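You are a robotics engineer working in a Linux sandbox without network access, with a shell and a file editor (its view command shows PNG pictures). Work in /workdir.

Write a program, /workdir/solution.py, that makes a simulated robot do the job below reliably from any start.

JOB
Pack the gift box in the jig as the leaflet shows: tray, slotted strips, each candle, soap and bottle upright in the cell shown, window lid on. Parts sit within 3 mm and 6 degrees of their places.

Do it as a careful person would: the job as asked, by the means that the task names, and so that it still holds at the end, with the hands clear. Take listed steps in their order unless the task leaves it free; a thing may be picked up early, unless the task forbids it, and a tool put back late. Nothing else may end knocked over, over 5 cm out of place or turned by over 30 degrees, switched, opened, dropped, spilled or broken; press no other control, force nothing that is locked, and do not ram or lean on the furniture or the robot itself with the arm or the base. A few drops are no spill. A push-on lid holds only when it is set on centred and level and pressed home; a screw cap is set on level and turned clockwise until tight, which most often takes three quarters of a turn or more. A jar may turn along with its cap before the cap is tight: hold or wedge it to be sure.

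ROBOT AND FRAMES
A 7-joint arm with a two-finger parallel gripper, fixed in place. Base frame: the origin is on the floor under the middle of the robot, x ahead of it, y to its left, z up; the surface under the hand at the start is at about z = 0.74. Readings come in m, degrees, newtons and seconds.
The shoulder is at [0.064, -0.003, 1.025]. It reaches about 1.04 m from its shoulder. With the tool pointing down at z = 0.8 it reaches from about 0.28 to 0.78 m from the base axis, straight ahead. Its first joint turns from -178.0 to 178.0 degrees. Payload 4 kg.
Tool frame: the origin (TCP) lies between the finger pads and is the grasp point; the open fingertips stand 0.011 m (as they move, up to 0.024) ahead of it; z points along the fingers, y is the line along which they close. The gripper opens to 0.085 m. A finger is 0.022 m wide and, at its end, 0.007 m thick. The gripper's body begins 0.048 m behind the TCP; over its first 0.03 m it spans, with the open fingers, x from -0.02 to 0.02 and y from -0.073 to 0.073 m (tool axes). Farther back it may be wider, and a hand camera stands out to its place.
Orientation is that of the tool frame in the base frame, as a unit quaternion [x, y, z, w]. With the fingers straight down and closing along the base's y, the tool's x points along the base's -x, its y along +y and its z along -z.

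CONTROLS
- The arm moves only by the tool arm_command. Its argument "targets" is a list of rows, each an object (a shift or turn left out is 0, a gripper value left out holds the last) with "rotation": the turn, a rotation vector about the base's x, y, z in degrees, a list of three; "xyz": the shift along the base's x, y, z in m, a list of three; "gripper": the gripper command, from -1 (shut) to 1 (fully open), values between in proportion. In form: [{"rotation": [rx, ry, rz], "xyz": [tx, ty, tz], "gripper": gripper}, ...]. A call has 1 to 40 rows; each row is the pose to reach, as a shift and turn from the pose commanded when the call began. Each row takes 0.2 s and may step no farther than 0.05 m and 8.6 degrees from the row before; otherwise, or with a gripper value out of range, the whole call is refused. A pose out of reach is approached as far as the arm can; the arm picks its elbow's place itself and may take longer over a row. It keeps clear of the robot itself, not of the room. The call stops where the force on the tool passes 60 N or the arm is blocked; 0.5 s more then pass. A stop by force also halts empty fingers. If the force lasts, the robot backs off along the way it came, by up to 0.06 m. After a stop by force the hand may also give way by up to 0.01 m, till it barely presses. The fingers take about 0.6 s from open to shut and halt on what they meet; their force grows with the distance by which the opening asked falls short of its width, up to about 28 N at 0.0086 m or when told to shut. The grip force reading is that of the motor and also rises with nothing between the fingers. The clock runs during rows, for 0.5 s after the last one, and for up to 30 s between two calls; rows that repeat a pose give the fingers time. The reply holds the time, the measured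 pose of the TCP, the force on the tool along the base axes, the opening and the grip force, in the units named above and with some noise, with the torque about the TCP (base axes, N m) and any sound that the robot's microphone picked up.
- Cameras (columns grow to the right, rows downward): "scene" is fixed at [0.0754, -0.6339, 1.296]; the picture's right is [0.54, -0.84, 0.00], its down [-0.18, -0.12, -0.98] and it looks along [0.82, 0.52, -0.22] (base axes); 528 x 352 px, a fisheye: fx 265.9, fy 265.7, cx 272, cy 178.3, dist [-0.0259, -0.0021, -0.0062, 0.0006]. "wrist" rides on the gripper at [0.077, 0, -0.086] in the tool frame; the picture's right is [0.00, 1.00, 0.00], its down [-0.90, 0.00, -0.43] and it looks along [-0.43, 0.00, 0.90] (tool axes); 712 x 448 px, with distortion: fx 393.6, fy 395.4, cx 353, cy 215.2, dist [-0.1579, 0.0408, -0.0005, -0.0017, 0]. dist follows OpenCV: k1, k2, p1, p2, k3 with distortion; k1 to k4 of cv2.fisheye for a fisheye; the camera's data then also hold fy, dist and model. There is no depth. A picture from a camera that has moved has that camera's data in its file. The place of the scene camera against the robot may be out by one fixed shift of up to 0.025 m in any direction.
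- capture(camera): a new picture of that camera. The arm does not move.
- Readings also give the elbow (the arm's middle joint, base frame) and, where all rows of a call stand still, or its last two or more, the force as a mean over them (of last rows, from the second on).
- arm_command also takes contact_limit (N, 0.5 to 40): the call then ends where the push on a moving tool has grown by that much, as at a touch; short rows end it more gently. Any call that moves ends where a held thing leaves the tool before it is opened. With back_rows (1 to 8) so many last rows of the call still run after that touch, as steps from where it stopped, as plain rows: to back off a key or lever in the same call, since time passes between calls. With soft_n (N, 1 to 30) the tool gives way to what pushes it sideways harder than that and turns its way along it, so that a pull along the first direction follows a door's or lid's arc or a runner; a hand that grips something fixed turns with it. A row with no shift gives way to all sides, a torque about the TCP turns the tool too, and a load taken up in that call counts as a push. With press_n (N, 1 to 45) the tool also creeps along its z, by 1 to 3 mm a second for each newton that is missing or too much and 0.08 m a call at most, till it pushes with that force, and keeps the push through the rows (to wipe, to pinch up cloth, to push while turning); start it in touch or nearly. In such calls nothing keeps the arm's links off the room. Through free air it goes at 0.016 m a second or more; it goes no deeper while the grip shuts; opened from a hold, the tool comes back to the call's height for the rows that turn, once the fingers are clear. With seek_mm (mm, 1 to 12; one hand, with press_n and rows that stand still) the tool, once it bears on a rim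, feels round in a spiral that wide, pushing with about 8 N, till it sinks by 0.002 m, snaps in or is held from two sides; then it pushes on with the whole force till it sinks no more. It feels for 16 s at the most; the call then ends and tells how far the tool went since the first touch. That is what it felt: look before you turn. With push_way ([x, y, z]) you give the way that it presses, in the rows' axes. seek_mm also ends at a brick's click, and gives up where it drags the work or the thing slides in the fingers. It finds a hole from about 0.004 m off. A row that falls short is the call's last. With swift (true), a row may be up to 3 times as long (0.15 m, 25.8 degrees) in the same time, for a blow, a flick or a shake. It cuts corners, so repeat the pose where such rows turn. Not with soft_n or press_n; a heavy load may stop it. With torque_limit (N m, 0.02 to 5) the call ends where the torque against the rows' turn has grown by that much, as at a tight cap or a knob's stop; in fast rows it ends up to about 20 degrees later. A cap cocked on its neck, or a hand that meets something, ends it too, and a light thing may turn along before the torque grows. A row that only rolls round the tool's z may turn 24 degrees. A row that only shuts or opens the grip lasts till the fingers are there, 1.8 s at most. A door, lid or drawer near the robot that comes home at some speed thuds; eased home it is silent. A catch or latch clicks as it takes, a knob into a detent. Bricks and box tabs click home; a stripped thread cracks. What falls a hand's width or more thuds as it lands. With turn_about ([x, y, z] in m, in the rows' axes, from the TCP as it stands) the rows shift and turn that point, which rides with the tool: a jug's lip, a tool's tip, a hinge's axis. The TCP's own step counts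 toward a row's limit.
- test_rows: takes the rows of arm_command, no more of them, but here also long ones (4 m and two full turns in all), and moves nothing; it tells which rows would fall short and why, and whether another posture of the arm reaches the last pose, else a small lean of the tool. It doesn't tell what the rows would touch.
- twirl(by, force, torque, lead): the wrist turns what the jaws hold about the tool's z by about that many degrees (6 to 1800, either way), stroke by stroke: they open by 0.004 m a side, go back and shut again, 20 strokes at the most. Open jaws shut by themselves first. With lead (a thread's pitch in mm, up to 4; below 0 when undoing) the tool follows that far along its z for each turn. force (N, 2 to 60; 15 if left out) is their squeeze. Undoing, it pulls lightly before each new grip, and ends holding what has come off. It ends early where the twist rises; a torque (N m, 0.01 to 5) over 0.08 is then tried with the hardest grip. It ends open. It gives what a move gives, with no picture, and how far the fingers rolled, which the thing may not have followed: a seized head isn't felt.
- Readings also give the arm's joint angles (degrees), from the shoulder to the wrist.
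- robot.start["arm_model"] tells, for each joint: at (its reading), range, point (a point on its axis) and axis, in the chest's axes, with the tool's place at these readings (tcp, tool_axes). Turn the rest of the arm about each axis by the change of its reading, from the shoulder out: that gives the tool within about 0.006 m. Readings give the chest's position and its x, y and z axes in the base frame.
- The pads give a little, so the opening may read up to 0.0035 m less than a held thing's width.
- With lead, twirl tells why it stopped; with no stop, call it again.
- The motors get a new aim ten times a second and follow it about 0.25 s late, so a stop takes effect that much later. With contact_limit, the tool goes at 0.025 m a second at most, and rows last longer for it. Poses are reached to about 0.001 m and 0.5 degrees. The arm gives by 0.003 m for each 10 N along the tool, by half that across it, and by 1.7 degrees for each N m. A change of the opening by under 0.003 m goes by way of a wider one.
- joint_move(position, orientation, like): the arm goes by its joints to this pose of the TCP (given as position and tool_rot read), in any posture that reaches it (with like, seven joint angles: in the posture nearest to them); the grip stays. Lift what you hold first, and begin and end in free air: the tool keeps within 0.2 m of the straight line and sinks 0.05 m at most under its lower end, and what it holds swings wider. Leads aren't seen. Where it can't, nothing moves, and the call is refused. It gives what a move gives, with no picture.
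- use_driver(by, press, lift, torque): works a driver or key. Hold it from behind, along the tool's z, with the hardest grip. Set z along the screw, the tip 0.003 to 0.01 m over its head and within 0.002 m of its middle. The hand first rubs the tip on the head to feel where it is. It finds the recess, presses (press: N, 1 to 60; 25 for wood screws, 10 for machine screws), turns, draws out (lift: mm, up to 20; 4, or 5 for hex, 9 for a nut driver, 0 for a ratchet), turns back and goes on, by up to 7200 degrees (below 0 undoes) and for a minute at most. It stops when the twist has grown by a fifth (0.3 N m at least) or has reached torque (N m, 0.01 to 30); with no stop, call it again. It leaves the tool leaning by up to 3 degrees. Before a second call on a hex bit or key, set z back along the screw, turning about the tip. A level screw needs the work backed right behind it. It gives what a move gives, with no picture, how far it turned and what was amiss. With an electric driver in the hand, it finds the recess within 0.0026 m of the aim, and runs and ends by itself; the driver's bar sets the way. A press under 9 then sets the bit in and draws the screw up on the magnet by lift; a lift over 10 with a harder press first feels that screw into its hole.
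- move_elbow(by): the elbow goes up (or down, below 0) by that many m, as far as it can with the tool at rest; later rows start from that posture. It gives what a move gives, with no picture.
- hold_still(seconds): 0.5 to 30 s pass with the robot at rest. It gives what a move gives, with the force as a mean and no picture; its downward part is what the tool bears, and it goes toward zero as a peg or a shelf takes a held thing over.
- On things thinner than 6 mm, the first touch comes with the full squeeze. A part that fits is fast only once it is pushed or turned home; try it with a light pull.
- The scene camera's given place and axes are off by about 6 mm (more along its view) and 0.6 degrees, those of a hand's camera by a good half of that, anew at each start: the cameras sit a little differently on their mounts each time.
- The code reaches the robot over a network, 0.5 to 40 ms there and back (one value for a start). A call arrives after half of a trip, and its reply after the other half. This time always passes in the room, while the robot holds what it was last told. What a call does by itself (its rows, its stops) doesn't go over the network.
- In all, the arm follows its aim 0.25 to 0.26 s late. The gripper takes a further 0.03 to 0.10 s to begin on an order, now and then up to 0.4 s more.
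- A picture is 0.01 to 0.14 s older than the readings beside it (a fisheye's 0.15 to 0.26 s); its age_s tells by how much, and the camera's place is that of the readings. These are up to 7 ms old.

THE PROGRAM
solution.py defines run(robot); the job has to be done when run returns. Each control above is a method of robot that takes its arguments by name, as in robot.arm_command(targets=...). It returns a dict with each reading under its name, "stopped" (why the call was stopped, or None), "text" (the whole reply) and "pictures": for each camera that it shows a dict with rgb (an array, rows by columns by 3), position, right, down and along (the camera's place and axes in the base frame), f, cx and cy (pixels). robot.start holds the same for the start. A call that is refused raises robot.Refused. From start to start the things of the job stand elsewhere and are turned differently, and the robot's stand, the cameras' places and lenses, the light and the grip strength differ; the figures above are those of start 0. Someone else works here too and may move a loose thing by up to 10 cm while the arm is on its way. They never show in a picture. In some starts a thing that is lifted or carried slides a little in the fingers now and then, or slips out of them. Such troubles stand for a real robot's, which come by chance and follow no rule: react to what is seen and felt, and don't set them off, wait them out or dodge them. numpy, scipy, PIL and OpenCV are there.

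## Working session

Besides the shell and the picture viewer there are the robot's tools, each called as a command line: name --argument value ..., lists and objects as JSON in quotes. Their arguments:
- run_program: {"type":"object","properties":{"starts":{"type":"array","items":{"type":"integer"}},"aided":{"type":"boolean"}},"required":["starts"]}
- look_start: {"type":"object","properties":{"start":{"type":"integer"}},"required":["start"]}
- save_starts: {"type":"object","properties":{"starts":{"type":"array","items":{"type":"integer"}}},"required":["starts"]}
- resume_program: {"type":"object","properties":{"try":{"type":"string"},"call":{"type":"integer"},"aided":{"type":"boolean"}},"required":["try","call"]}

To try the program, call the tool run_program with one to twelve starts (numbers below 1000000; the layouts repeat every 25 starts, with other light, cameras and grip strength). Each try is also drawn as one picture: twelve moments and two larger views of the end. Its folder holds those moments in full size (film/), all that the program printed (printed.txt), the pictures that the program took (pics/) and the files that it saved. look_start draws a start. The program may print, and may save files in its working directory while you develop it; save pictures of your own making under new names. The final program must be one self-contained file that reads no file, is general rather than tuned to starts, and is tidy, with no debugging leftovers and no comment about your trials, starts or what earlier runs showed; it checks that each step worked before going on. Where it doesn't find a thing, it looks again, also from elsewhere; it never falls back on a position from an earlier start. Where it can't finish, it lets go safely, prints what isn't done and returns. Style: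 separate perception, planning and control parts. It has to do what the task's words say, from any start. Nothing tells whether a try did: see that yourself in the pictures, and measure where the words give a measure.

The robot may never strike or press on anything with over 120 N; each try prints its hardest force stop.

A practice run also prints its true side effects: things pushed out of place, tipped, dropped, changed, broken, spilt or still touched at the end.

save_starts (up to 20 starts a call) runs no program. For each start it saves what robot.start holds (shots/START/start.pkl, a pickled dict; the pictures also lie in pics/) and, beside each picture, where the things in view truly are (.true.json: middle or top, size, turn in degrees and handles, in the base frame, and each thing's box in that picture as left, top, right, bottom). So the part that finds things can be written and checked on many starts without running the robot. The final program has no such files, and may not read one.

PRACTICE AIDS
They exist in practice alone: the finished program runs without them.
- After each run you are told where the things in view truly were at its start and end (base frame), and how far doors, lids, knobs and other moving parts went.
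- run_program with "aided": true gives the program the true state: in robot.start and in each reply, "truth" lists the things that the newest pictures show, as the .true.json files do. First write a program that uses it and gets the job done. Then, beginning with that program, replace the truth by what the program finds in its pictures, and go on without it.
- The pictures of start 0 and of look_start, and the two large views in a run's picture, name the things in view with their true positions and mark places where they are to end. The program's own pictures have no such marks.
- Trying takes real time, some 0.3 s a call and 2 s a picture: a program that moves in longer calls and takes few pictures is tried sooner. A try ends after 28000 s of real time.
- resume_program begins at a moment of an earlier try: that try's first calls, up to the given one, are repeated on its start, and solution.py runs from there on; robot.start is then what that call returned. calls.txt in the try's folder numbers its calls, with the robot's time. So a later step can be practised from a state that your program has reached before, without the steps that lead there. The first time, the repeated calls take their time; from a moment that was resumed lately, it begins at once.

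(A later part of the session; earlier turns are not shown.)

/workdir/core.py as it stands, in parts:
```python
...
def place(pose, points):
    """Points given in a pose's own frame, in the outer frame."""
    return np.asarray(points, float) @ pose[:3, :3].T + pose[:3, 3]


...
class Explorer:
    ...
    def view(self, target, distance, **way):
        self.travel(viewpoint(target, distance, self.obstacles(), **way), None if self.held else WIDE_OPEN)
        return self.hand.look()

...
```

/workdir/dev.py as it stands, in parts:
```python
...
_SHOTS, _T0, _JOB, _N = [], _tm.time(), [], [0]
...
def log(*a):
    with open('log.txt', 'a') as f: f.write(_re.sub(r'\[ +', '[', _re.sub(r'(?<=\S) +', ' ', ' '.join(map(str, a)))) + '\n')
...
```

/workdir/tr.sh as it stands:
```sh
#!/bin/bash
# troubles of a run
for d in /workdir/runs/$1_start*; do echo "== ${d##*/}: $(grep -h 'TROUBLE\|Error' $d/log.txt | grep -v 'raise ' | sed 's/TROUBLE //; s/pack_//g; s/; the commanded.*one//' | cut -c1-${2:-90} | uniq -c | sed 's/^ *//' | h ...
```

run_program --starts '[131,132,136,1081,1132,1014,1101,1095,1112,1088]'

```text
start 131: the program ran to its end; ended at 663 s after 426 calls; force stops 0; side effects: none; picture: runs/062_start131/film.png
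truly, at the start (base frame, m): kraft tray middle [0.605, 0.27, 0.766], turned -45.0 degrees; long strip middle [0.046, 0.593, 0.762], turned -44.0 degrees; long strip middle [0.069, 0.617, 0.762], turned -44.0 degrees; short strip middle [-0.022, 0.522, 0.762], turned -44.0 degrees; short strip middle [0.0, 0.546, 0.762], turned -44.0 degrees; short strip middle [0.023, 0.569, 0.762], turned -44.0 degrees; green candle middle [0.653, 0.015, 0.766], turned -80.0 degrees; oil bottle middle [0.28, 0.197, 0.77], turned -135.0 degrees; pink soap middle [0.38, 0.137, 0.773], turned -53.0 degrees; green candle middle [0.496, -0.019, 0.772], turned -127.0 degrees; oil bottle middle [0.183, 0.316, 0.77], turned -127.0 degrees; pink soap middle [0.466, 0.346, 0.771], turned 131.0 degrees; green candle middle [0.537, 0.074, 0.772], turned -139.0 degrees; oil bottle middle [0.593, -0.046, 0.77], turned 90.0 degrees; pink soap middle [0.472, 0.508, 0.767], turned 171.0 degrees; green candle middle [0.414, 0.058, 0.772], turned -3.0 degrees
truly, at the end (base frame, m): kraft tray middle [0.311, 0.438, 0.774], turned -45.0 degrees; long strip middle [0.293, 0.419, 0.776], turned -45.0 degrees; long strip middle [0.33, 0.457, 0.776], turned -45.0 degrees; short strip middle [0.349, 0.4, 0.776], turned -135.0 degrees; short strip middle [0.311, 0.438, 0.776], turned -135.0 degrees; short strip middle [0.274, 0.476, 0.776], turned -135.0 degrees; green candle middle [0.331, 0.343, 0.784], turned -35.0 degrees; oil bottle middle [0.368, 0.455, 0.788], turned -120.0 degrees; pink soap middle [0.293, 0.382, 0.785], turned -62.0 degrees; green candle middle [0.331, 0.418, 0.784], turned -67.0 degrees; oil bottle middle [0.255, 0.493, 0.788], turned -127.0 degrees; pink soap middle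 [0.294, 0.456, 0.785], turned 144.0 degrees; green candle middle [0.33, 0.494, 0.784], turned -95.0 degrees; oil bottle middle [0.255, 0.417, 0.788], turned 164.0 degrees; pink soap middle [0.293, 0.531, 0.785], turned -174.0 degrees; green candle middle [0.217, 0.455, 0.784], turned 57.0 degrees
The gift box is packed.

start 132: the program ran to its end; ended at 632 s after 435 calls; force stops 0; side effects: none; picture: runs/062_start132/film.png
truly, at the start (base frame, m): kraft tray middle [0.668, -0.087, 0.766], turned -90.0 degrees; long strip middle [0.502, 0.558, 0.762], turned -90.0 degrees; long strip middle [0.535, 0.558, 0.762], turned -90.0 degrees; short strip middle [0.403, 0.558, 0.762], turned -90.0 degrees; short strip middle [0.436, 0.558, 0.762], turned -90.0 degrees; short strip middle [0.469, 0.558, 0.762], turned -90.0 degrees; green candle middle [0.54, -0.051, 0.772], turned -19.0 degrees; oil bottle middle [0.425, -0.056, 0.776], turned -2.0 degrees; pink soap middle [0.404, 0.015, 0.773], turned 80.0 degrees; green candle middle [0.632, -0.24, 0.769], turned 95.0 degrees; oil bottle middle [0.47, 0.018, 0.776], turned -90.0 degrees; pink soap middle [0.531, 0.034, 0.773], turned -140.0 degrees; green candle middle [0.412, 0.097, 0.766], turned -22.0 degrees; oil bottle middle [0.464, -0.298, 0.77], turned -173.0 degrees; pink soap middle [0.416, 0.276, 0.767], turned 147.0 degrees; green candle middle [0.529, -0.183, 0.772], turned 109.0 degrees
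truly, at the end (base frame, m): kraft tray middle [0.58, 0.237, 0.774], turned -90.0 degrees; long strip middle [0.554, 0.237, 0.776], turned -90.0 degrees; long strip middle [0.607, 0.237, 0.776], turned -90.0 degrees; short strip middle [0.58, 0.184, 0.776], turned -180.0 degrees; short strip middle [0.58, 0.237, 0.776], turned -180.0 degrees; short strip middle [0.58, 0.29, 0.776], turned -180.0 degrees; green candle middle [0.58, 0.211, 0.784], turned 56.0 degrees; oil bottle middle [0.634, 0.211, 0.788], turned 28.0 degrees; pink soap middle [0.634, 0.158, 0.785], turned 94.0 degrees; green candle middle [0.526, 0.158, 0.784], turned -176.0 degrees; oil bottle middle [0.58, 0.317, 0.788], turned -60.0 degrees; pink soap middle [0.527, 0.212, 0.785], turned -139.0 degrees; green candle middle [0.634, 0.265, 0.784], turned -7.0 degrees; oil bottle middle [0.581, 0.158, 0.788], turned -112.0 degrees; pink soap middle [0.58, 0.264, 0.785], turned 162.0 degrees; green candle middle [0.526, 0.317, 0.784], turned 134.0 degrees
The gift box is packed.

start 136: the program ran to its end; ended at 610 s after 416 calls; force stops 0; side effects: none; picture: runs/062_start136/film.png
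truly, at the start (base frame, m): kraft tray middle [0.692, -0.156, 0.766], turned 77.0 degrees; long strip middle [0.502, 0.558, 0.762], turned -90.0 degrees; long strip middle [0.535, 0.558, 0.762], turned -90.0 degrees; short strip middle [0.403, 0.558, 0.762], turned -90.0 degrees; short strip middle [0.436, 0.558, 0.762], turned -90.0 degrees; short strip middle [0.469, 0.558, 0.762], turned -90.0 degrees; green candle middle [0.364, 0.006, 0.769], turned 165.0 degrees; oil bottle middle [0.537, 0.026, 0.776], turned -154.0 degrees; pink soap middle [0.532, -0.122, 0.773], turned -90.0 degrees; green candle middle [0.468, -0.06, 0.772], turned -161.0 degrees; oil bottle middle [0.387, 0.141, 0.77], turned -162.0 degrees; pink soap middle [0.694, 0.051, 0.773], turned -146.0 degrees; green candle middle [0.381, -0.13, 0.772], turned -78.0 degrees; oil bottle middle [0.391, -0.261, 0.77], turned -99.0 degrees; pink soap middle [0.42, 0.264, 0.767], turned 122.0 degrees; green candle middle [0.456, 0.002, 0.772], turned 10.0 degrees
truly, at the end (base frame, m): kraft tray middle [0.58, 0.238, 0.774], turned 90.0 degrees; long strip middle [0.554, 0.238, 0.776], turned -90.0 degrees; long strip middle [0.607, 0.238, 0.776], turned -90.0 degrees; short strip middle [0.58, 0.186, 0.776], turned 180.0 degrees; short strip middle [0.58, 0.291, 0.776], turned 180.0 degrees; green candle middle [0.527, 0.158, 0.784], turned -165.0 degrees; oil bottle middle [0.58, 0.318, 0.788], turned -124.0 degrees; pink soap middle [0.527, 0.211, 0.785], turned -90.0 degrees; green candle middle [0.633, 0.266, 0.784], turned -86.0 degrees; oil bottle middle [0.633, 0.211, 0.788], turned -162.0 degrees; pink soap middle [0.632, 0.159, 0.785], turned -129.0 degrees; green candle middle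 [0.579, 0.212, 0.784], turned 11.0 degrees; oil bottle middle [0.526, 0.266, 0.788], turned -24.0 degrees; pink soap middle [0.579, 0.264, 0.785], turned 92.0 degrees; green candle middle [0.526, 0.318, 0.784], turned 38.0 degrees; oil bottle middle [0.579, 0.16, 0.788], turned -140.0 degrees
The gift box is packed.

start 1081: the program ran to its end; ended at 848 s after 541 calls; force stops 0; side effects: none; picture: runs/062_start1081/film.png
truly, at the start (base frame, m): kraft tray middle [0.605, 0.27, 0.766], turned -45.0 degrees; long strip middle [0.046, 0.593, 0.762], turned -44.0 degrees; long strip middle [0.069, 0.617, 0.762], turned -44.0 degrees; short strip middle [-0.022, 0.522, 0.762], turned -44.0 degrees; short strip middle [0.0, 0.546, 0.762], turned -44.0 degrees; short strip middle [0.023, 0.569, 0.762], turned -44.0 degrees; green candle middle [0.653, 0.015, 0.766], turned -80.0 degrees; oil bottle middle [0.28, 0.197, 0.77], turned -135.0 degrees; pink soap middle [0.38, 0.137, 0.773], turned -53.0 degrees; green candle middle [0.496, -0.019, 0.772], turned -127.0 degrees; oil bottle middle [0.183, 0.316, 0.77], turned -127.0 degrees; pink soap middle [0.466, 0.346, 0.771], turned 131.0 degrees; green candle middle [0.537, 0.074, 0.772], turned -139.0 degrees; oil bottle middle [0.593, -0.046, 0.77], turned 90.0 degrees; pink soap middle [0.472, 0.508, 0.767], turned 171.0 degrees; green candle middle [0.414, 0.058, 0.772], turned -3.0 degrees
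truly, at the end (base frame, m): kraft tray middle [0.312, 0.437, 0.774], turned -45.0 degrees; long strip middle [0.293, 0.419, 0.776], turned -45.0 degrees; long strip middle [0.331, 0.457, 0.776], turned -45.0 degrees; short strip middle [0.349, 0.401, 0.776], turned -135.0 degrees; short strip middle [0.312, 0.438, 0.776], turned -135.0 degrees; short strip middle [0.274, 0.475, 0.776], turned -135.0 degrees; green candle middle [0.332, 0.343, 0.784], turned -63.0 degrees; oil bottle middle [0.368, 0.455, 0.788], turned -119.0 degrees; pink soap middle [0.294, 0.531, 0.785], turned 0.0 degrees; green candle middle [0.332, 0.418, 0.784], turned -67.0 degrees; oil bottle middle [0.256, 0.494, 0.788], turned -127.0 degrees; pink soap middle [0.294, 0.456, 0.785], turned -157.0 degrees; green candle middle [0.33, 0.494, 0.784], turned -94.0 degrees; oil bottle middle [0.256, 0.419, 0.788], turned 179.0 degrees; pink soap middle [0.294, 0.38, 0.785], turned -133.0 degrees; green candle middle [0.219, 0.456, 0.784], turned 58.0 degrees
The gift box is packed.

start 1132: the program ran to its end; ended at 614 s after 407 calls; force stops 0; side effects: none; picture: runs/062_start1132/film.png
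truly, at the start (base frame, m): kraft tray middle [0.668, -0.087, 0.766], turned -90.0 degrees; long strip middle [0.502, 0.558, 0.762], turned -90.0 degrees; long strip middle [0.535, 0.558, 0.762], turned -90.0 degrees; short strip middle [0.403, 0.558, 0.762], turned -90.0 degrees; short strip middle [0.436, 0.558, 0.762], turned -90.0 degrees; short strip middle [0.469, 0.558, 0.762], turned -90.0 degrees; green candle middle [0.54, -0.051, 0.772], turned -19.0 degrees; oil bottle middle [0.425, -0.056, 0.776], turned -2.0 degrees; pink soap middle [0.404, 0.015, 0.773], turned 80.0 degrees; green candle middle [0.632, -0.24, 0.769], turned 95.0 degrees; oil bottle middle [0.47, 0.018, 0.776], turned -90.0 degrees; pink soap middle [0.531, 0.034, 0.773], turned -140.0 degrees; green candle middle [0.412, 0.097, 0.766], turned -22.0 degrees; pink soap middle [0.416, 0.276, 0.767], turned 147.0 degrees; green candle middle [0.529, -0.183, 0.772], turned 109.0 degrees; oil bottle middle [0.41, -0.122, 0.776], turned -76.0 degrees
truly, at the end (base frame, m): kraft tray middle [0.58, 0.237, 0.774], turned -90.0 degrees; long strip middle [0.554, 0.237, 0.776], turned -90.0 degrees; long strip middle [0.607, 0.237, 0.776], turned -90.0 degrees; short strip middle [0.58, 0.184, 0.776], turned 180.0 degrees; short strip middle [0.58, 0.237, 0.776], turned 180.0 degrees; short strip middle [0.58, 0.29, 0.776], turned 180.0 degrees; green candle middle [0.58, 0.211, 0.784], turned 11.0 degrees; oil bottle middle [0.58, 0.158, 0.788], turned 28.0 degrees; pink soap middle [0.527, 0.211, 0.785], turned 64.0 degrees; green candle middle [0.527, 0.157, 0.784], turned -176.0 degrees; oil bottle middle [0.58, 0.317, 0.788], turned -60.0 degrees; pink soap middle [0.633,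 0.158, 0.785], turned -125.0 degrees; green candle middle [0.528, 0.317, 0.784], turned -8.0 degrees; oil bottle middle [0.634, 0.211, 0.788], turned -113.0 degrees; pink soap middle [0.579, 0.264, 0.785], turned 116.0 degrees; green candle middle [0.633, 0.264, 0.784], turned -176.0 degrees
The gift box is packed.

start 1014: the program ran to its end; ended at 797 s after 504 calls; force stops 0; side effects: none; picture: runs/062_start1014/film.png
truly, at the start (base frame, m): kraft tray middle [0.789, -0.192, 0.766], turned 151.0 degrees; long strip middle [0.549, 0.517, 0.762], turned -93.0 degrees; long strip middle [0.582, 0.515, 0.762], turned -93.0 degrees; short strip middle [0.45, 0.523, 0.762], turned -93.0 degrees; short strip middle [0.483, 0.521, 0.762], turned -93.0 degrees; short strip middle [0.516, 0.519, 0.762], turned -93.0 degrees; green candle middle [0.458, 0.208, 0.766], turned -88.0 degrees; oil bottle middle [0.789, 0.057, 0.77], turned 137.0 degrees; pink soap middle [0.597, -0.243, 0.773], turned -171.0 degrees; green candle middle [0.431, 0.04, 0.766], turned 37.0 degrees; oil bottle middle [0.458, 0.297, 0.77], turned 95.0 degrees; pink soap middle [0.448, -0.217, 0.773], turned -106.0 degrees; green candle middle [0.591, -0.184, 0.772], turned -5.0 degrees; oil bottle middle [0.672, -0.016, 0.776], turned 111.0 degrees; pink soap middle [0.435, 0.108, 0.767], turned -161.0 degrees; green candle middle [0.512, -0.24, 0.772], turned 2.0 degrees
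truly, at the end (base frame, m): kraft tray middle [0.63, 0.189, 0.774], turned -90.0 degrees; long strip middle [0.603, 0.189, 0.776], turned -90.0 degrees; long strip middle [0.656, 0.189, 0.776], turned -90.0 degrees; short strip middle [0.63, 0.136, 0.776], turned -180.0 degrees; short strip middle [0.63, 0.189, 0.776], turned -180.0 degrees; short strip middle [0.63, 0.242, 0.776], turned -180.0 degrees; green candle middle [0.577, 0.268, 0.784], turned -88.0 degrees; oil bottle middle [0.576, 0.216, 0.788], turned 152.0 degrees; pink soap middle [0.576, 0.162, 0.785], turned -141.0 degrees; green candle middle [0.577, 0.109, 0.784], turned 52.0 degrees; oil bottle middle [0.629, 0.268, 0.788], turned 83.0 degrees; pink soap middle [0.683, 0.108, 0.785], turned -61.0 degrees; green candle middle [0.682, 0.215, 0.784], turned 25.0 degrees; oil bottle middle [0.63, 0.109, 0.788], turned 126.0 degrees; pink soap middle [0.629, 0.216, 0.785], turned -141.0 degrees; green candle middle [0.629, 0.161, 0.784], turned 48.0 degrees
The gift box is packed.

start 1101: the program ran to its end; ended at 722 s after 483 calls; force stops 0; side effects: none; picture: runs/062_start1101/film.png
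truly, at the start (base frame, m): kraft tray middle [0.678, -0.135, 0.766], turned -90.0 degrees; long strip middle [0.5, 0.484, 0.762], turned -88.0 degrees; long strip middle [0.533, 0.485, 0.762], turned -88.0 degrees; short strip middle [0.401, 0.481, 0.762], turned -88.0 degrees; short strip middle [0.434, 0.482, 0.762], turned -88.0 degrees; short strip middle [0.467, 0.483, 0.762], turned -88.0 degrees; green candle middle [0.429, 0.179, 0.766], turned 19.0 degrees; oil bottle middle [0.555, -0.155, 0.776], turned 165.0 degrees; pink soap middle [0.545, -0.224, 0.773], turned -89.0 degrees; green candle middle [0.484, -0.162, 0.772], turned 107.0 degrees; oil bottle middle [0.421, -0.319, 0.77], turned -131.0 degrees; pink soap middle [0.425, 0.098, 0.767], turned 98.0 degrees; green candle middle [0.373, -0.169, 0.769], turned -96.0 degrees; oil bottle middle [0.615, -0.292, 0.773], turned -20.0 degrees; pink soap middle [0.347, 0.138, 0.767], turned -63.0 degrees; green candle middle [0.494, -0.33, 0.766], turned 89.0 degrees
truly, at the end (base frame, m): kraft tray middle [0.578, 0.188, 0.774], turned -90.0 degrees; long strip middle [0.552, 0.189, 0.776], turned -90.0 degrees; long strip middle [0.605, 0.189, 0.776], turned -90.0 degrees; short strip middle [0.579, 0.136, 0.776], turned 180.0 degrees; short strip middle [0.579, 0.189, 0.776], turned 180.0 degrees; short strip middle [0.579, 0.242, 0.776], turned -180.0 degrees; green candle middle [0.525, 0.269, 0.784], turned 19.0 degrees; oil bottle middle [0.579, 0.269, 0.788], turned -150.0 degrees; pink soap middle [0.633, 0.268, 0.785], turned -29.0 degrees; green candle middle [0.58, 0.162, 0.784], turned 91.0 degrees; oil bottle middle [0.631, 0.162, 0.788], turned -71.0 degrees; pink soap middle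 [0.632, 0.108, 0.785], turned 53.0 degrees; green candle middle [0.526, 0.11, 0.784], turned -53.0 degrees; oil bottle middle [0.526, 0.216, 0.788], turned 40.0 degrees; pink soap middle [0.579, 0.216, 0.785], turned -62.0 degrees; green candle middle [0.632, 0.215, 0.784], turned -166.0 degrees
The gift box is packed.

start 1095: the program ran to its end; ended at 576 s after 379 calls; force stops 0; side effects: none; picture: runs/062_start1095/film.png
truly, at the start (base frame, m): kraft tray middle [0.734, -0.26, 0.766], turned -92.0 degrees; long strip middle [0.505, 0.483, 0.762], turned -91.0 degrees; long strip middle [0.538, 0.483, 0.762], turned -91.0 degrees; short strip middle [0.406, 0.485, 0.762], turned -91.0 degrees; short strip middle [0.439, 0.485, 0.762], turned -91.0 degrees; short strip middle [0.472, 0.484, 0.762], turned -91.0 degrees; green candle middle [0.711, -0.054, 0.772], turned -92.0 degrees; oil bottle middle [0.45, -0.39, 0.77], turned -170.0 degrees; pink soap middle [0.421, -0.319, 0.773], turned 91.0 degrees; green candle middle [0.416, -0.083, 0.772], turned 21.0 degrees; oil bottle middle [0.419, -0.233, 0.776], turned 31.0 degrees; pink soap middle [0.58, -0.311, 0.773], turned -33.0 degrees; green candle middle [0.583, -0.383, 0.766], turned 164.0 degrees; oil bottle middle [0.517, -0.073, 0.776], turned -23.0 degrees; pink soap middle [0.42, 0.177, 0.767], turned -39.0 degrees; green candle middle [0.628, -0.095, 0.772], turned -37.0 degrees
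truly, at the end (base frame, m): kraft tray middle [0.579, 0.138, 0.774], turned -90.0 degrees; long strip middle [0.553, 0.138, 0.776], turned -90.0 degrees; long strip middle [0.606, 0.138, 0.776], turned -90.0 degrees; short strip middle [0.579, 0.085, 0.776], turned -180.0 degrees; short strip middle [0.58, 0.138, 0.776], turned 180.0 degrees; short strip middle [0.58, 0.191, 0.776], turned 180.0 degrees; green candle middle [0.527, 0.219, 0.784], turned -62.0 degrees; oil bottle middle [0.526, 0.166, 0.788], turned -110.0 degrees; pink soap middle [0.579, 0.164, 0.785], turned -179.0 degrees; green candle middle [0.526, 0.06, 0.784], turned 6.0 degrees; oil bottle middle [0.634, 0.111, 0.788], turned 76.0 degrees; pink soap middle [0.527, 0.112, 0.785], turned 58.0 degrees; green candle middle [0.58, 0.111, 0.784], turned 180.0 degrees; oil bottle middle [0.58, 0.218, 0.788], turned 6.0 degrees; pink soap middle [0.632, 0.058, 0.785], turned -54.0 degrees; green candle middle [0.634, 0.164, 0.784], turned -22.0 degrees
The gift box is packed.

start 1112: the program ran to its end; ended at 621 s after 422 calls; force stops 0; side effects: none; picture: runs/062_start1112/film.png
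truly, at the start (base frame, m): kraft tray middle [0.666, 0.422, 0.766], turned -43.0 degrees; long strip middle [0.1, 0.744, 0.762], turned -47.0 degrees; long strip middle [0.124, 0.766, 0.762], turned -47.0 degrees; short strip middle [0.028, 0.677, 0.762], turned -47.0 degrees; short strip middle [0.052, 0.699, 0.762], turned -47.0 degrees; short strip middle [0.076, 0.722, 0.762], turned -47.0 degrees; green candle middle [0.388, 0.321, 0.772], turned 130.0 degrees; oil bottle middle [0.655, 0.14, 0.77], turned 99.0 degrees; pink soap middle [0.584, 0.312, 0.773], turned 146.0 degrees; green candle middle [0.617, 0.088, 0.766], turned 43.0 degrees; oil bottle middle [0.233, 0.459, 0.77], turned 167.0 degrees; pink soap middle [0.705, 0.194, 0.767], turned 175.0 degrees; green candle middle [0.512, 0.209, 0.772], turned -43.0 degrees; oil bottle middle [0.303, 0.405, 0.77], turned 73.0 degrees; pink soap middle [0.462, 0.377, 0.773], turned 116.0 degrees; green candle middle [0.54, 0.273, 0.772], turned 25.0 degrees
truly, at the end (base frame, m): kraft tray middle [0.384, 0.577, 0.774], turned -45.0 degrees; long strip middle [0.365, 0.558, 0.776], turned -45.0 degrees; long strip middle [0.403, 0.595, 0.776], turned -45.0 degrees; short strip middle [0.421, 0.539, 0.776], turned -135.0 degrees; short strip middle [0.384, 0.577, 0.776], turned -134.0 degrees; short strip middle [0.347, 0.614, 0.776], turned -135.0 degrees; green candle middle [0.402, 0.633, 0.784], turned 130.0 degrees; oil bottle middle [0.44, 0.521, 0.788], turned 144.0 degrees; pink soap middle [0.364, 0.67, 0.785], turned 176.0 degrees; green candle middle [0.402, 0.558, 0.784], turned 59.0 degrees; oil bottle middle [0.327, 0.632, 0.788], turned 167.0 degrees; pink soap middle [0.364, 0.594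, 0.785], turned -110.0 degrees; green candle middle [0.29, 0.595, 0.784], turned 1.0 degrees; oil bottle middle [0.439, 0.595, 0.788], turned 72.0 degrees; pink soap middle [0.364, 0.52, 0.785], turned 116.0 degrees; green candle middle [0.403, 0.483, 0.784], turned 55.0 degrees
The gift box is packed.

start 1088: the program ran to its end; ended at 692 s after 467 calls; force stops 0; side effects: none; picture: runs/062_start1088/film.png
truly, at the start (base frame, m): kraft tray middle [0.675, 0.34, 0.766], turned -45.0 degrees; long strip middle [0.098, 0.695, 0.762], turned -45.0 degrees; long strip middle [0.122, 0.718, 0.762], turned -45.0 degrees; short strip middle [0.028, 0.625, 0.762], turned -45.0 degrees; short strip middle [0.052, 0.648, 0.762], turned -45.0 degrees; short strip middle [0.075, 0.672, 0.762], turned -45.0 degrees; green candle middle [0.263, 0.379, 0.766], turned -33.0 degrees; oil bottle middle [0.526, 0.218, 0.776], turned -38.0 degrees; pink soap middle [0.429, 0.221, 0.773], turned -153.0 degrees; green candle middle [0.526, 0.065, 0.77], turned 144.0 degrees; oil bottle middle [0.47, 0.11, 0.773], turned 143.0 degrees; pink soap middle [0.578, 0.26, 0.773], turned -20.0 degrees; green candle middle [0.708, 0.07, 0.766], turned -124.0 degrees; oil bottle middle [0.622, 0.023, 0.77], turned 57.0 degrees; pink soap middle [0.575, 0.146, 0.773], turned -58.0 degrees; green candle middle [0.33, 0.335, 0.766], turned 35.0 degrees
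truly, at the end (base frame, m): kraft tray middle [0.383, 0.508, 0.774], turned -45.0 degrees; long strip middle [0.364, 0.49, 0.776], turned -45.0 degrees; long strip middle [0.401, 0.527, 0.776], turned -45.0 degrees; short strip middle [0.42, 0.471, 0.776], turned -135.0 degrees; short strip middle [0.383, 0.508, 0.776], turned -135.0 degrees; short strip middle [0.345, 0.546, 0.776], turned -135.0 degrees; green candle middle [0.401, 0.489, 0.784], turned 57.0 degrees; oil bottle middle [0.438, 0.527, 0.788], turned -7.0 degrees; pink soap middle [0.477, 0.488, 0.785], turned -136.0 degrees; green candle middle [0.402, 0.414, 0.784], turned -171.0 degrees; oil bottle middle [0.326, 0.489, 0.788], turned -172.0 degrees; pink soap middle [0.364, 0.602, 0.785], turned 24.0 degrees; green candle middle [0.288, 0.526, 0.784], turned -64.0 degrees; oil bottle middle [0.439, 0.452, 0.788], turned 102.0 degrees; pink soap middle [0.363, 0.527, 0.785], turned 17.0 degrees; green candle middle [0.401, 0.565, 0.784], turned 36.0 degrees
The gift box is packed.
```

```bash
cd /workdir; bash tr.sh 062 110 12; cat t34.py; python3 t34.py 62
```

```text
== 062_start1014: 1 a move ended early (stopped in row 13: the held thing left the tool) | strip>carry>bring>travel>travel|1 a move ended early (None) | strip>fetch>put_down>square_strip>bring>travel>travel|1 a move ended early (stopped in row 9: the held thing left the tool) | good>carry>bring>travel>travel|1 a move ended early (stopped in row 8: the held thing left the tool) | good>carry>bring>travel>travel|
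== 062_start1081: 1 a move ended early (stopped in row 8: the held thing left the tool) | strip>carry>bring>travel>travel|1 a move ended early (stopped in row 7: the held thing left the tool) | good>carry>bring>travel>travel|1 a move ended early (stopped in row 9: the held thing left the tool) | good>carry>bring>travel>travel|1 the soap met something on its way down | good>set_down|1 a move ended early (stopped in row 18: the held thing left the tool) | good>carry>bring>travel>travel|
== 062_start1088: 1 a move ended early (stopped in row 13: the held thing left the tool) | strip>carry>bring>travel>travel|
== 062_start1095: 
== 062_start1101: 1 a move ended early (stopped in row 9: the held thing left the tool) | strip>carry>bring>travel>travel|
== 062_start1112: 
== 062_start1132: 
== 062_start131: 1 a move ended early (stopped in row 14: the held thing left the tool) | good>carry>bring>travel>travel|
== 062_start132: 1 the fingers missed the candle | good>fetch>take|
== 062_start136: 
import pickle,glob,sys,numpy as np
from core import *
for d in sorted(glob.glob(f'runs/{sys.argv[1]}_start*')):
    try: S=pickle.load(open(d+'/shots.pkl','rb'))
    except Exception as e: continue
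    o=[]
    for s in S:
        G=[f for f in s.get('fits',[]) if f[3]=='refit_in_cell']
        if len(G)!=1: continue
        k,g,r,_=G[0]
        t=s['tag']; m='' if t=='pack_good' else 'N' if t.endswith('centre_good') else 'C' if t=='check_goods' else '?'
        o.append(m+k[0]+('--' if r is None else '(%.1f,%.1f)'%tuple(((r[:3,3]-g[:3,3])@s['tR'][:,:2])*1000)))
    print(d[-3:],' '.join(o))
```

```bash
cd /workdir && grep -n -B8 -A14 'ended early (None)' runs/062_start1014/log.txt | cut -c1-230 | head -50; echo; grep -n -B12 -A12 'TROUBLE the soap met' runs/062_start1081/log.txt | cut -c1-200
```

```text
175-#140 t239 pack_strip>fetch>take n3 e[-1.2 0.7 -0.4] 0.3 p[-271. -89.1 51.9] F[0.3 -0.2 0.8] M[0.01 -0.03 -0.02] w50.1 
176-#141 t241 pack_strip>fetch>take>feel n8 e[-0.7 -0.2 -2.1] 0.4 p[-271.7 -89.8 18.6] F[0.3 -1. -1.7] M[-0.05 0.02 -0.01] w50.8 
177-#142 t242 pack_strip>fetch>take>settle n1 e[0.1 0.8 -1.7] 0.5 p[-272.1 -88.7 18.6] F[-1.2 0.1 -5.4] M[0.17 -0.02 -0.01] w51.3 
178-#143 t243 pack_strip>fetch>take>settle n1 e[-0.2 0.7 -1.8] 0.3 p[-271.9 -88.7 18.7] F[-1.6 -1.4 -6.8] M[-0.01 -0.11 -0.01] w50.4 
179-#144 t243 pack_strip>fetch>take>settle n1 e[-0.2 0.5 -1.8] 0.4 p[-271.9 -88.8 18.7] F[-0.9 -0.6 -9.4] M[0.05 -0.14 -0.02] w50.4 
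180-#145 t245 pack_strip>fetch>take>settle n1 e[0.2 0.1 -1.7] 0.2 p[-272.4 -89.1 18.6] F[-3.2 -0.7 -10.8] M[0.1 -0.16 -0.03] w50.4 
181-#146 t246 pack_strip>fetch>take>grip n1 e[1.2 -1.4 -2.4] 0.3 p[-274. -90. 21.] F[-1.5 -1. -14. ] M[0.26 -0.14 0.03] w35.8 
182-#147 t250 pack_strip>fetch>put_down>square_strip>bring>travel>travel n16 e[-0.3 0.8 10. ] 0.2 J[15. 44. 13. 72. -10. 65. -1.] model[8. 44. 0. 71. 0. 65. -8.] 0.601 j[15. 44. 13.] p[106.9 0.9 125.3] F[-0.1 -0.4 -0. ] M[0.06 0.0
183:TROUBLE a move ended early (None) | pack_strip>fetch>put_down>square_strip>bring>travel>travel
184:PRINT Setback while setting in strip 4: a move ended early (None).
185-#148 t251 recover>back_off>relax n1 e[-0.4 1.6 10.1] 0.2 J[15. 45. 13. 73. -10. 64. -1.] model[8. 44. 0. 72. 0. 64. -8.] 0.598 p[108.5 0.5 115.2] F[-0.3 0.1 -1.1] M[-0.01 -0.03 0.02] w35.8 
186-#149 t252 recover>put_down>square_strip>bring>travel>travel n2 e[-0.2 -0.7 -1. ] 0.4 j[15. 44. 13.] p[105.4 1. 136.3] F[-0.5 1.2 -0.7] M[0. -0.02 0.03] w35.8 
187-#150 t253 recover>put_down>square_strip n3 e[-0.9 1.3 1.4] 0.3 p[107.4 0.3 93.9] F[0.5 0.2 -0.7] M[-0.01 0. 0.02] w35.8 
188-#151 t255 recover>put_down>square_strip>feel n10 e[-0.7 0.2 -14.8] 0.2 p[106.3 0.5 63.1] F[-0.6 0.5 -0.6] M[0. 0.05 -0.01] w35.8 STOP row 9: touch 
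189-#152 t256 recover>put_down>release>grip n1 e[-0. 0. 0.2] 0.0 p[106.3 0.5 62.9] F[-0.2 -0.6 -0.4] M[-0.01 -0. -0. ] w45.9 
190-#153 t258 recover>put_down>release n4 e[0.6 1. 1.1] 0.0 p[107.3 1.1 137. ] F[-0. 0. 0.9] M[-0.03 0.02 -0.01] w45.9 
191-#154 t259 recover>measure_tray>measure_jig>travel>travel n5 e[1.6 -0.8 0.2] 0.2 j[31. 25. 13.] p[11.6 -68.7 172.1] F[0.5 0.1 -0.1] M[-0.01 -0. 0.03] w85.1 
192-#155 PIC 32 recover>measure_tray>measure_jig
193-    refit_jig jig [-0.5 -0.4 0. ] yaw -0.00 lean [-0. -0.] moved [-0.5 -0.4 0. ] [-0. -0. -0.] 0.75/80
194-    refit tray [-1.5 0.4 -1.8] yaw 0.33 lean [0.11 -1.78] moved [-1.5 0.4 -1.8] [0.1 -1.8 0.3] 0.01/1 0.81/145 0.50/136 0.53/146
195-#156 t261 recover>press_strips>travel>travel n5 e[-2. -0.3 1.9] 0.4 j[27. 55. 12.] p[-54.9 24.5 98.3] F[-0.6 -0.4 0.6] M[-0.03 -0.01 -0.02] w0.0 
196-#157 t263 recover>press_strips>feel n6 e[-0. -0.3 -6.5] 0.3 p[-54.9 26.5 63.7] F[-2.7 1.3 -6.8] M[-0.06 -0.06 -0. ] w0.0 
197-#158 t264 recover>press_strips>feel>relax n1 e[-0.1 -0.3 -2. ] 0.6 p[-55.2 26.4 65.7] F[-0.1 0.6 0.7] M[0.03 0.02 0.03] w0.0 
198-#159 t266 recover>press_strips>travel>travel n5 e[-0.2 1.3 0.1] 0.5 j[30. 48. 11.] p[-53. -26.7 100.1] F[0.1 0.5 0.3] M[-0.03 -0.04 0.02] w0.0 

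455-    refit soap [169.7 42.7 -11.6] yaw 29.95 lean [-2.91 -1.5 ] moved [2. -1.2 1. ] [-0.9 -2.1 -0. ] 0.59/67 0.43/49
456-TAKE soap [169.7 42.7 -11.6] yaw 29.95 lean [-2.91 -1.5 ] tilt 3 w38/56 lift0 slant3
457-#351 t558 pack_good>fetch>take n3 e[-0.4 0.9 1.2] 0.1 p[167.4 46.2 77.1] F[-0.1 0.5 1.2] M[0. -0. 0.03] w56.7 
458-#352 t560 pack_good>fetch>take>feel n6 e[-0.5 2.1 1.5] 0.1 p[168.7 43.7 48.9] F[0.5 -0.5 -0.5] M[-0.01 -0.04 -0. ] w56.7 
459-#353 t560 pack_good>fetch>take>settle n1 e[-0.5 -0.4 0.1] 0.0 p[167.6 45.5 49.9] F[-0.3 -0.3 -0.5] M[-0.01 0.03 -0.01] w56.7 
460-#354 t562 pack_good>fetch>take>grip n1 e[0.2 -0.3 -0.3] 0.0 p[167.6 46. 50.2] F[-0.3 0.2 0.1] M[-0. -0.05 0.03] w38.7 
461-#355 t566 pack_good>carry>bring>travel>travel n14 e[0. 0.2 -0.4] 0.1 j[55. 36. -12.] p[-26.9 0.8 140.8] F[-0.3 -0.4 0.6] M[0.03 -0.03 -0.02] w38.7 
462-#356 PIC 71 pack_good>carry
463-    refit_held soap [-27. 2.1 79. ] yaw 89.89 lean [0.11 -0.02] moved [-0.1 -0.1 0.1] [0. -0. -0.] 0.41/37 0.41/37 0.29/23
464-    refit_rim tray [-1.3 1.4 -0.2] yaw 0.04 lean [-0.1 -0.06] moved [-0.1 -0.3 0. ] [0. -0. -0.] 0.91/189 0.91/189
465-#357 t567 pack_good>feel n3 e[0.2 -0.9 0.4] 0.2 p[-28.3 0.8 110.9] F[-0.3 -0.6 0.9] M[-0.06 0.03 0.03] w38.7 
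466-#358 t569 pack_good>set_down>feel n5 e[0.4 -0.2 -27.5] 0.2 p[-27.6 1.1 96.8] F[-0.1 0.6 -1.1] M[-0.01 -0.02 -0.01] w38.7 STOP row 3: touch 
467:TROUBLE the soap met something on its way down | pack_good>set_down
468-PRINT Setback while filling row 2, column 2: the soap met something on its way down.
469-#359 t571 recover>back_off>feel n5 e[0.4 -0.2 0.1] 0.0 p[-27.8 1.6 136.7] F[0.1 0.1 -0.1] M[0.01 0.02 -0.02] w38.7 
470-#360 t573 recover>put_down>bring>travel>travel n9 e[-0.9 0.6 0.4] 0.2 j[82. 41. -20.] p[-277.1 -125.8 134.1] F[-0.6 0.1 -0.4] M[0.01 -0.01 0.02] w38.7 
471-#361 t575 recover>put_down n3 e[-0.5 -0.7 -0.9] 0.2 p[-278.4 -126.1 95.4] F[-0.2 0. 0.5] M[0. 0.02 -0.03] w38.7 
472-#362 t577 recover>put_down>feel n8 e[0.8 -0.4 -17.6] 0.3 p[-278.8 -124.8 62.1] F[0.7 0.1 0. ] M[0.02 0. 0. ] w38.7 STOP row 7: touch 
473-#363 t578 recover>put_down>release>grip n1 e[0. 0. 0.] 0.1 p[-278.8 -124.8 62.1] F[1.4 0.3 0.9] M[0.02 0.03 0. ] w46.2 
474-#364 t579 recover>put_down>release n4 e[-0.8 -0.5 -0.2] 0.2 p[-278.8 -125.8 137.3] F[0.1 -0.2 -0.5] M[-0.01 0.01 -0.03] w46.2 
475-#365 t582 recover>measure_tray>measure_jig>travel>travel n9 e[1.7 -0.2 0.2] 0.4 j[64. 15. -5.] p[-3. -69.6 172.1] F[-1.3 0.7 0.6] M[-0.03 0.02 -0.01] w84.9 
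476-#366 PIC 72 recover>measure_tray>measure_jig
477-    refit_jig jig [-0. 0.3 0. ] yaw -0.03 lean [0. 0.] moved [-0. 0.3 0. ] [0. 0. -0.] 1.00/98
478-    refit tray [-1.1 0.6 -0.1] yaw 0.02 lean [0.15 -0.03] moved [-1.1 0.6 -0.1] [0.2 -0. 0. ] 0.02/2 0.96/152 0.64/155 0.64/155
479-#367 t585 pack_good>fetch>travel>travel n9 e[0.6 -0.4 0.1] 0.6 j[83. 42. -20.] p[-279.5 -124.7 137.5] F[0.1 -0. -0.7] M[-0.02 0.01 -0.03] w56.0 
```

```bash
cd /workdir && grep -n -B9 -A12 'TROUBLE the fingers missed' runs/062_start132/log.txt | cut -c1-200; for d in runs/062_start*; do echo ${d##*/} lower_onto: $(grep -c 'lid>lower_onto' $d/log.txt) tray $(grep -c 'tray>lower_onto' $d/log.txt) nudges $(grep -c 'nudge>take>grip' $d/log.txt) taps $(grep -c 'meet_wall>press' $d/log.txt); done
```

```text
221-CHECKPOINT s12 175 real 393
222-#176 t282 pack_good>fetch>travel>travel n15 e[-1.8 0.9 3.7] 0.2 j[-15. 36. 10.] p[420.7 -53.1 124.6] F[-0.1 0.6 0.4] M[0. 0.02 -0.03] w56.5 
223-#177 PIC 32 pack_good>fetch>spot
224-    refit candle [420.7 -51.1 -7.7] yaw 59.88 lean [-0. 0.02] moved [0.2 -0. -0.1] [-0.1 -0.2 0. ] 0.71/61 0.64/55
225-TAKE candle [420.7 -51.1 -7.7] yaw 59.88 lean [-0. 0.02] tilt 0 w38/56 lift0 slant0
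226-#178 t283 pack_good>fetch>take n3 e[1.7 -1. -1.2] 0.4 p[420.7 -49.1 82.4] F[0.6 0.6 0.1] M[-0.03 0.02 -0.02] w56.5 
227-#179 t285 pack_good>fetch>take>feel n6 e[0.8 -1.3 -2.1] 0.3 p[420. -49.7 55.3] F[0.1 0.8 0.3] M[-0. 0.01 -0.03] w56.5 
228-#180 t285 pack_good>fetch>take>settle n1 e[0.3 -0. 0.2] 0.2 p[420.7 -50.5 53.4] F[-0.7 -0.5 -0.4] M[0.02 -0.02 0.01] w56.5 
229-#181 t287 pack_good>fetch>take>grip n1 e[0.4 0.6 0.1] 0.5 p[421.4 -50.5 53.3] F[-0.5 -1. -0.3] M[-0. -0.02 0.01] w0.0 
230:TROUBLE the fingers missed the candle | pack_good>fetch>take
231-PRINT Setback while filling row 1, column 2: the fingers missed the candle.
232-#182 t289 recover>back_off>feel n4 e[-0.4 0.2 -0.8] 0.1 p[421.5 -51. 94.1] F[-0.5 -0.1 0.5] M[0.01 0.03 -0.01] w0.0 
233-#183 t291 recover>seek>travel>travel n11 e[0. -0.8 0.2] 0.6 j[-24. 35. 26.] p[498.5 -65.8 298. ] F[0.4 0.2 0. ] M[-0.03 -0.02 -0.04] w85.1 
234-#184 t293 recover>seek>travel>travel>raise_elbow j[-33. 34. 7.] time: 292.8 position: [0.5153, -0.2603, 1.0518] tool_rot: [-0.628, 0.771, 0.068, 0.083] wrist_force: p[498.3 -65.6 297.8] F[-0.3 0. 
235-#185 PIC 33 recover>seek
236-#186 t296 recover>seek>travel>travel n13 e[-1.1 1.3 0. ] 0.6 j[-27. 15. -8.] p[409.9 -82.6 307. ] F[-0.1 -0. -0.5] M[0. 0.03 0. ] w85.1 
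237-#187 PIC 34 recover>seek
238-#188 t299 recover>seek>travel>travel n13 e[-0.6 -0. -0. ] 0.6 j[-17. 36. -22.] p[353.9 -10.1 298.3] F[0.3 1.1 0.7] M[0.01 0.03 -0. ] w85.1 
239-#189 PIC 35 recover>seek
240-    find_part candle [354.9 3.4 -8.6] yaw 89.88 lean [0.01 -0.01] moved [13.9 84.3 -1. ] [-0.1 0.1 29.9] 0.58/149 0.61/157 0.79/205 0.46/120 0.67/173 0.79/205
241-#190 t303 recover>seek>travel>travel n4 e[-0.4 -1. 4.5] 0.1 j[-15. 40. -22.] p[327.5 13.7 196.5] F[-0.7 0.8 -0.2] M[0. 0.03 -0. ] w85.1 
242-#191 t304 recover>seek>travel>travel>raise_elbow j[-10. 39. -13.] time: 304.1 position: [0.5942, -0.0896, 0.951] tool_rot: [0.827, 0.553, -0.085, 0.059] wrist_force: p[327.8 13.7 197. ] F[0.2 -0.2
062_start1014 lower_onto: 8 tray 3 nudges 1 taps 7
062_start1081 lower_onto: 6 tray 4 nudges 3 taps 10
062_start1088 lower_onto: 4 tray 7 nudges 2 taps 7
062_start1095 lower_onto: 6 tray 7 nudges 2 taps 9
062_start1101 lower_onto: 4 tray 6 nudges 5 taps 7
062_start1112 lower_onto: 4 tray 7 nudges 2 taps 8
062_start1132 lower_onto: 6 tray 4 nudges 3 taps 7
062_start131 lower_onto: 4 tray 7 nudges 2 taps 7
062_start132 lower_onto: 6 tray 7 nudges 1 taps 8
062_start136 lower_onto: 8 tray 5 nudges 7 taps 9
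```

```bash
cd /workdir && cat exp/lidtruth.py; cat res.py; grep 'lid>lower_onto\|refit_seated\|refit_held lid' runs/062_start{136,1014,132}/log.txt | cut -d: -f2- | cut -c1-190
```

```text
def go(job):
    for off in ((0.22,0,0),(-0.22,0,0),(0,-0.17,0),(0.26,0,0),(-0.26,0,0)):
        job.view(place(job.jig,off),0.22,pitch=0,spin=0)
        T=_SHOTS[-1]['truth']; log('TRUTH',len(T),[(t['name'],t['centre'],t.get('tilt'),t.get('foot_top_z')) for t in T if 'lid' in t['name'] or 'tray' in t['name'] or 'strip' not in t['name'] and t['name'].split()[-1] not in ('candle','soap','bottle')])
"res.py RUN START CHECKPOINTNAME body.py : body defines go(job)"
import sys,glob,pickle,numpy as np,build
run,start,name,body=sys.argv[1:5]
if name.isdigit():
    f=f'runs/{int(run):03d}_start{start}/shots.pkl'; sh=pickle.load(open(f,'rb'))[int(name)]; s=dict(sh['state'],call=sh['call'],step=5)
else:
    f=sorted(glob.glob(f'runs/{int(run):03d}_start{start}/state_{name}*.pkl'))[0]; s=pickle.load(open(f,'rb'))
def L(x):
    if isinstance(x,np.ndarray): return x.tolist()
    if isinstance(x,dict): return {k:L(v) for k,v in x.items()}
    if isinstance(x,(list,tuple)): return [L(v) for v in x]
    return x
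src=build.core()+'\n\n'+open('dev.py').read()+'\n'+''.join(open(b).read()+'\n' for b in sys.argv[4:])+f'''
_STATE={L(s)!r}
class _R:
    def __init__(s,r):
        s._r=r; s.start=dict(r.arm_command(targets=[{{}}])); s.start['pictures']=r.capture(camera='wrist')['pictures']
    def __getattr__(s,n): return getattr(s._r,n)
_run0=_main
def _main(robot):
    global Packer
    job=Packer(_R(robot)); restore(job,_STATE); _N[0]=_STATE['call']+2
    Packer=lambda robot: job
    go(job) if 'go' in globals() else _run0(robot)
'''
open('solution.py','w').write(src); compile(src,'s','exec'); print('try',f.split('/')[1],'call',s['call'])
    refit_held lid [-1.2 -0.6 93.5] yaw 179.90 lean [-0.16 -0.22] moved [0.1 0.3 -0.1] [-0. -0.1 -0.2] 0.87/101 0.86/100 0.46/57
#405 t599 pack_lid>lower_onto n3 e[-0.8 -0.5 0.2] 0.4 p[5.4 0.9 123.8] F[0.1 0.9 0. ] M[0.02 0. -0.01] w18.0 
#406 t599 pack_lid>lower_onto>settle n1 e[1. 0.5 -0.3] 0.3 p[4.2 1.8 125. ] F[-0.1 -0.4 0.3] M[-0.01 -0.02 0.03] w18.0 
#407 t600 pack_lid>lower_onto>settle n1 e[-0.9 0.3 0.2] 0.1 p[5.4 1.8 123.8] F[0.5 -0.9 0.4] M[0.02 0.02 -0.01] w18.0 
#408 t601 pack_lid>lower_onto>settle n1 e[0.4 0.1 -0.2] 0.5 p[4.7 1.6 124.6] F[0.1 -0.4 -0.1] M[-0.04 0.02 0. ] w18.0 
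#409 t602 pack_lid>lower_onto>feel n3 e[4.9 0. -7.9] 0.3 p[4.5 1.5 120.7] F[-0.6 -0.3 -0.4] M[0.01 0.01 -0.04] w18.0 STOP row 3: touch 
#410 t603 pack_lid>lower_onto>press n4 e[-2.9 0.3 4.9] 0.5 p[4.5 1.8 115. ] F[0.2 0. 0.7] M[-0.03 -0.03 -0.01] w18.0 
#411 t605 pack_lid>lower_onto>press n4 e[-1.3 0.1 2.4] 0.1 p[6.3 2. 112.3] F[0.1 0. 0.5] M[0.01 0.04 0.02] w18.0 
#412 t606 pack_lid>lower_onto>feel n4 e[3.6 -0.1 -5.9] 0.2 p[6.1 1.9 98.3] F[1.1 -0.3 -0.7] M[0.11 0.16 -0.03] w18.0 STOP row 4: touch 
    refit_seated_lid lid [-0.3 0.9 20.5] yaw -179.70 lean [-0.08 -0. ] moved [-0.6 0.1 0.7] [-0. -0.1 0.1] 0.55/115
    refit_held lid [-0.4 2.1 94.9] yaw 0.11 lean [0.15 0.31] moved [0.1 0.2 -0. ] [-0. 0. -0.1] 0.92/92 0.92/92 0.39/39
#492 t785 pack_lid>lower_onto n3 e[0. 0.3 1.9] 0.4 p[0.1 0.6 120.8] F[-0.2 -0.3 -0.5] M[0.03 -0.02 0.01] w17.7 
#493 t786 pack_lid>lower_onto>settle n1 e[-0.9 -0.3 -0.9] 0.2 p[-0.8 1.2 123.2] F[1.5 -0.5 1.2] M[-0.02 0.02 -0.02] w17.7 
#494 t787 pack_lid>lower_onto>settle n1 e[1.2 0.1 -0. ] 0.1 p[1.1 0.9 122.8] F[-0.7 -0.2 1.4] M[0. 0.01 0.03] w17.7 
#495 t788 pack_lid>lower_onto>settle n1 e[-0.2 0.7 -0.3] 0.1 p[0.1 0.2 123. ] F[0.9 -0.3 0.6] M[-0.04 0.01 0.03] w17.7 
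#496 t788 pack_lid>lower_onto>settle n1 e[-0.6 -0.6 0.1] 0.4 p[-0.5 1.4 122.6] F[-0. 0.4 0.2] M[-0.03 -0.03 -0.03] w17.7 
#497 t789 pack_lid>lower_onto>feel n3 e[-0.3 -0.1 -0.7] 0.3 p[-0.2 1. 110.4] F[-0.6 -0.1 1.9] M[0.01 -0.02 -0.01] w17.7 
#498 t791 pack_lid>lower_onto>feel n4 e[-0.6 -0.9 -5.9] 0.2 p[-0.5 1.8 95.6] F[0.4 1.5 -7.2] M[-0.28 0.11 0.02] w17.7 
#499 t792 pack_lid>lower_onto>feel>relax n1 e[-0.5 -0.6 0. ] 0.1 p[-1. 2.4 95.6] F[0.6 0.8 0.3] M[0.04 0.22 0.11] w17.7 
    refit_seated_lid lid [-1.5 2.1 18.4] yaw 0.08 lean [-0.27 -0.02] moved [-1.1 1. -1.7] [-0.2 -0. 0.1] 0.82/172
    refit_held lid [1.3 1.7 96.9] yaw -179.53 lean [-0.02 0.31] moved [0.2 -0.4 0.4] [0.1 -0.2 0. ] 0.75/78 0.86/89 0.16/18
#426 t624 pack_lid>lower_onto n3 e[-0. 0.8 2.9] 0.2 p[0.3 1.5 120.6] F[0.6 -0.3 -0.7] M[0.01 -0.02 -0.03] w18.3 
#427 t625 pack_lid>lower_onto>settle n1 e[1. -0.8 -1.9] 0.5 p[-0.7 -0. 124.8] F[0.6 1. 0.5] M[0. 0.02 -0.02] w18.3 
#428 t626 pack_lid>lower_onto>settle n1 e[-0. 0.6 -0.2] 0.5 p[0.1 1.1 123.9] F[1.1 0.3 0.3] M[0.01 0.01 0.01] w18.3 
#429 t626 pack_lid>lower_onto>settle n1 e[-0.1 -0.6 0.3] 0.4 p[0.3 0.2 123.2] F[1.2 -0.3 0.7] M[-0.01 -0.03 -0.01] w18.3 
#430 t627 pack_lid>lower_onto>feel n3 e[0.8 -0.4 1.8] 0.1 p[-0.5 0.3 108.7] F[-0.4 -0.3 0.9] M[0.02 -0.01 0.1 ] w18.3 
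#431 t629 pack_lid>lower_onto>feel n4 e[0.2 -0.1 -6.3] 0.2 p[-0. 0.6 96.8] F[-0. 0.3 -0.4] M[-0.02 0.05 0.01] w18.3 STOP row 4: touch 
    refit_seated_lid lid [-0.6 1.3 17.7] yaw -179.91 lean [-0.06 0.04] moved [1.1 -0.3 -2.3] [0. -0. 0.] 0.71/152
```

```bash
cd /workdir && cat > exp/lidtruth.py <<'E'
def go(job):
    for off,d,spin in (((0.16,0,0.05),0.17,90),((-0.16,0,0.05),0.17,-90),((0,-0.14,0.05),0.17,0),((0.2,0,0.05),0.2,0),((-0.2,0,0.05),0.2,0)):
        try: job.view(place(job.jig,off),d,pitch=0,spin=spin)
        except Trouble: continue
        T=_SHOTS[-1]['truth']; log('TRUTH',len(T),[t for t in T if t['name'].split()[-1] not in ('candle','soap','bottle','strip')])
E
python3 res.py 62 136 end exp/lidtruth.py
```

```text
try 062_start136 call 416
```

resume_program --try "062_start136" --call 416 --aided true

```text
start 136: the program ran to its end; ended at 627 s after 13 calls; force stops 0; side effects: none; picture: runs/063_start136/film.png
truly, at the start (base frame, m): kraft tray middle [0.692, -0.156, 0.766], turned 77.0 degrees; long strip middle [0.502, 0.558, 0.762], turned -90.0 degrees; long strip middle [0.535, 0.558, 0.762], turned -90.0 degrees; short strip middle [0.403, 0.558, 0.762], turned -90.0 degrees; short strip middle [0.436, 0.558, 0.762], turned -90.0 degrees; short strip middle [0.469, 0.558, 0.762], turned -90.0 degrees; green candle middle [0.364, 0.006, 0.769], turned 165.0 degrees; oil bottle middle [0.537, 0.026, 0.776], turned -154.0 degrees; pink soap middle [0.532, -0.122, 0.773], turned -90.0 degrees; green candle middle [0.468, -0.06, 0.772], turned -161.0 degrees; oil bottle middle [0.387, 0.141, 0.77], turned -162.0 degrees; pink soap middle [0.694, 0.051, 0.773], turned -146.0 degrees; green candle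 middle [0.381, -0.13, 0.772], turned -78.0 degrees; oil bottle middle [0.391, -0.261, 0.77], turned -99.0 degrees; pink soap middle [0.42, 0.264, 0.767], turned 122.0 degrees; green candle middle [0.456, 0.002, 0.772], turned 10.0 degrees
truly, at the end (base frame, m): kraft tray middle [0.58, 0.238, 0.774], turned 90.0 degrees; long strip middle [0.554, 0.238, 0.776], turned -90.0 degrees; long strip middle [0.607, 0.238, 0.776], turned -90.0 degrees; short strip middle [0.58, 0.186, 0.776], turned 180.0 degrees; short strip middle [0.58, 0.239, 0.776], turned 180.0 degrees; short strip middle [0.58, 0.291, 0.776], turned 180.0 degrees; oil bottle middle [0.58, 0.318, 0.788], turned -124.0 degrees; pink soap middle [0.527, 0.211, 0.785], turned -90.0 degrees; green candle middle [0.633, 0.266, 0.784], turned -86.0 degrees; oil bottle middle [0.633, 0.211, 0.788], turned -162.0 degrees; pink soap middle [0.632, 0.159, 0.785], turned -129.0 degrees; green candle middle [0.579, 0.212, 0.784], turned 11.0 degrees; oil bottle middle [0.526, 0.266, 0.788], turned -24.0 degrees; pink soap middle [0.579, 0.264, 0.785], turned 92.0 degrees; green candle middle [0.526, 0.318, 0.784], turned 38.0 degrees; oil bottle middle [0.579, 0.16, 0.788], turned -140.0 degrees
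```

```bash
cd /workdir && grep TRUTH runs/063_start136/log.txt | cut -c1-900
```

```text
TRUTH 16 [{'name': 'kraft tray', 'centre': [0.58, 0.238, 0.774], 'size': [0.227, 0.168, 0.04], 'yaw': 90.0, 'tilt': 0, 'foot_top_z': [0.754, 0.794]}]
TRUTH 16 [{'name': 'kraft tray', 'centre': [0.58, 0.238, 0.774], 'size': [0.227, 0.168, 0.04], 'yaw': 90.0, 'tilt': 0, 'foot_top_z': [0.754, 0.794]}]
TRUTH 16 [{'name': 'kraft tray', 'centre': [0.58, 0.238, 0.774], 'size': [0.227, 0.168, 0.04], 'yaw': 90.0, 'tilt': 0, 'foot_top_z': [0.754, 0.794]}]
TRUTH 16 [{'name': 'kraft tray', 'centre': [0.58, 0.238, 0.774], 'size': [0.227, 0.168, 0.04], 'yaw': 90.0, 'tilt': 0, 'foot_top_z': [0.754, 0.794]}]
TRUTH 16 [{'name': 'kraft tray', 'centre': [0.58, 0.238, 0.774], 'size': [0.227, 0.168, 0.04], 'yaw': 90.0, 'tilt': 0, 'foot_top_z': [0.754, 0.794]}]
```

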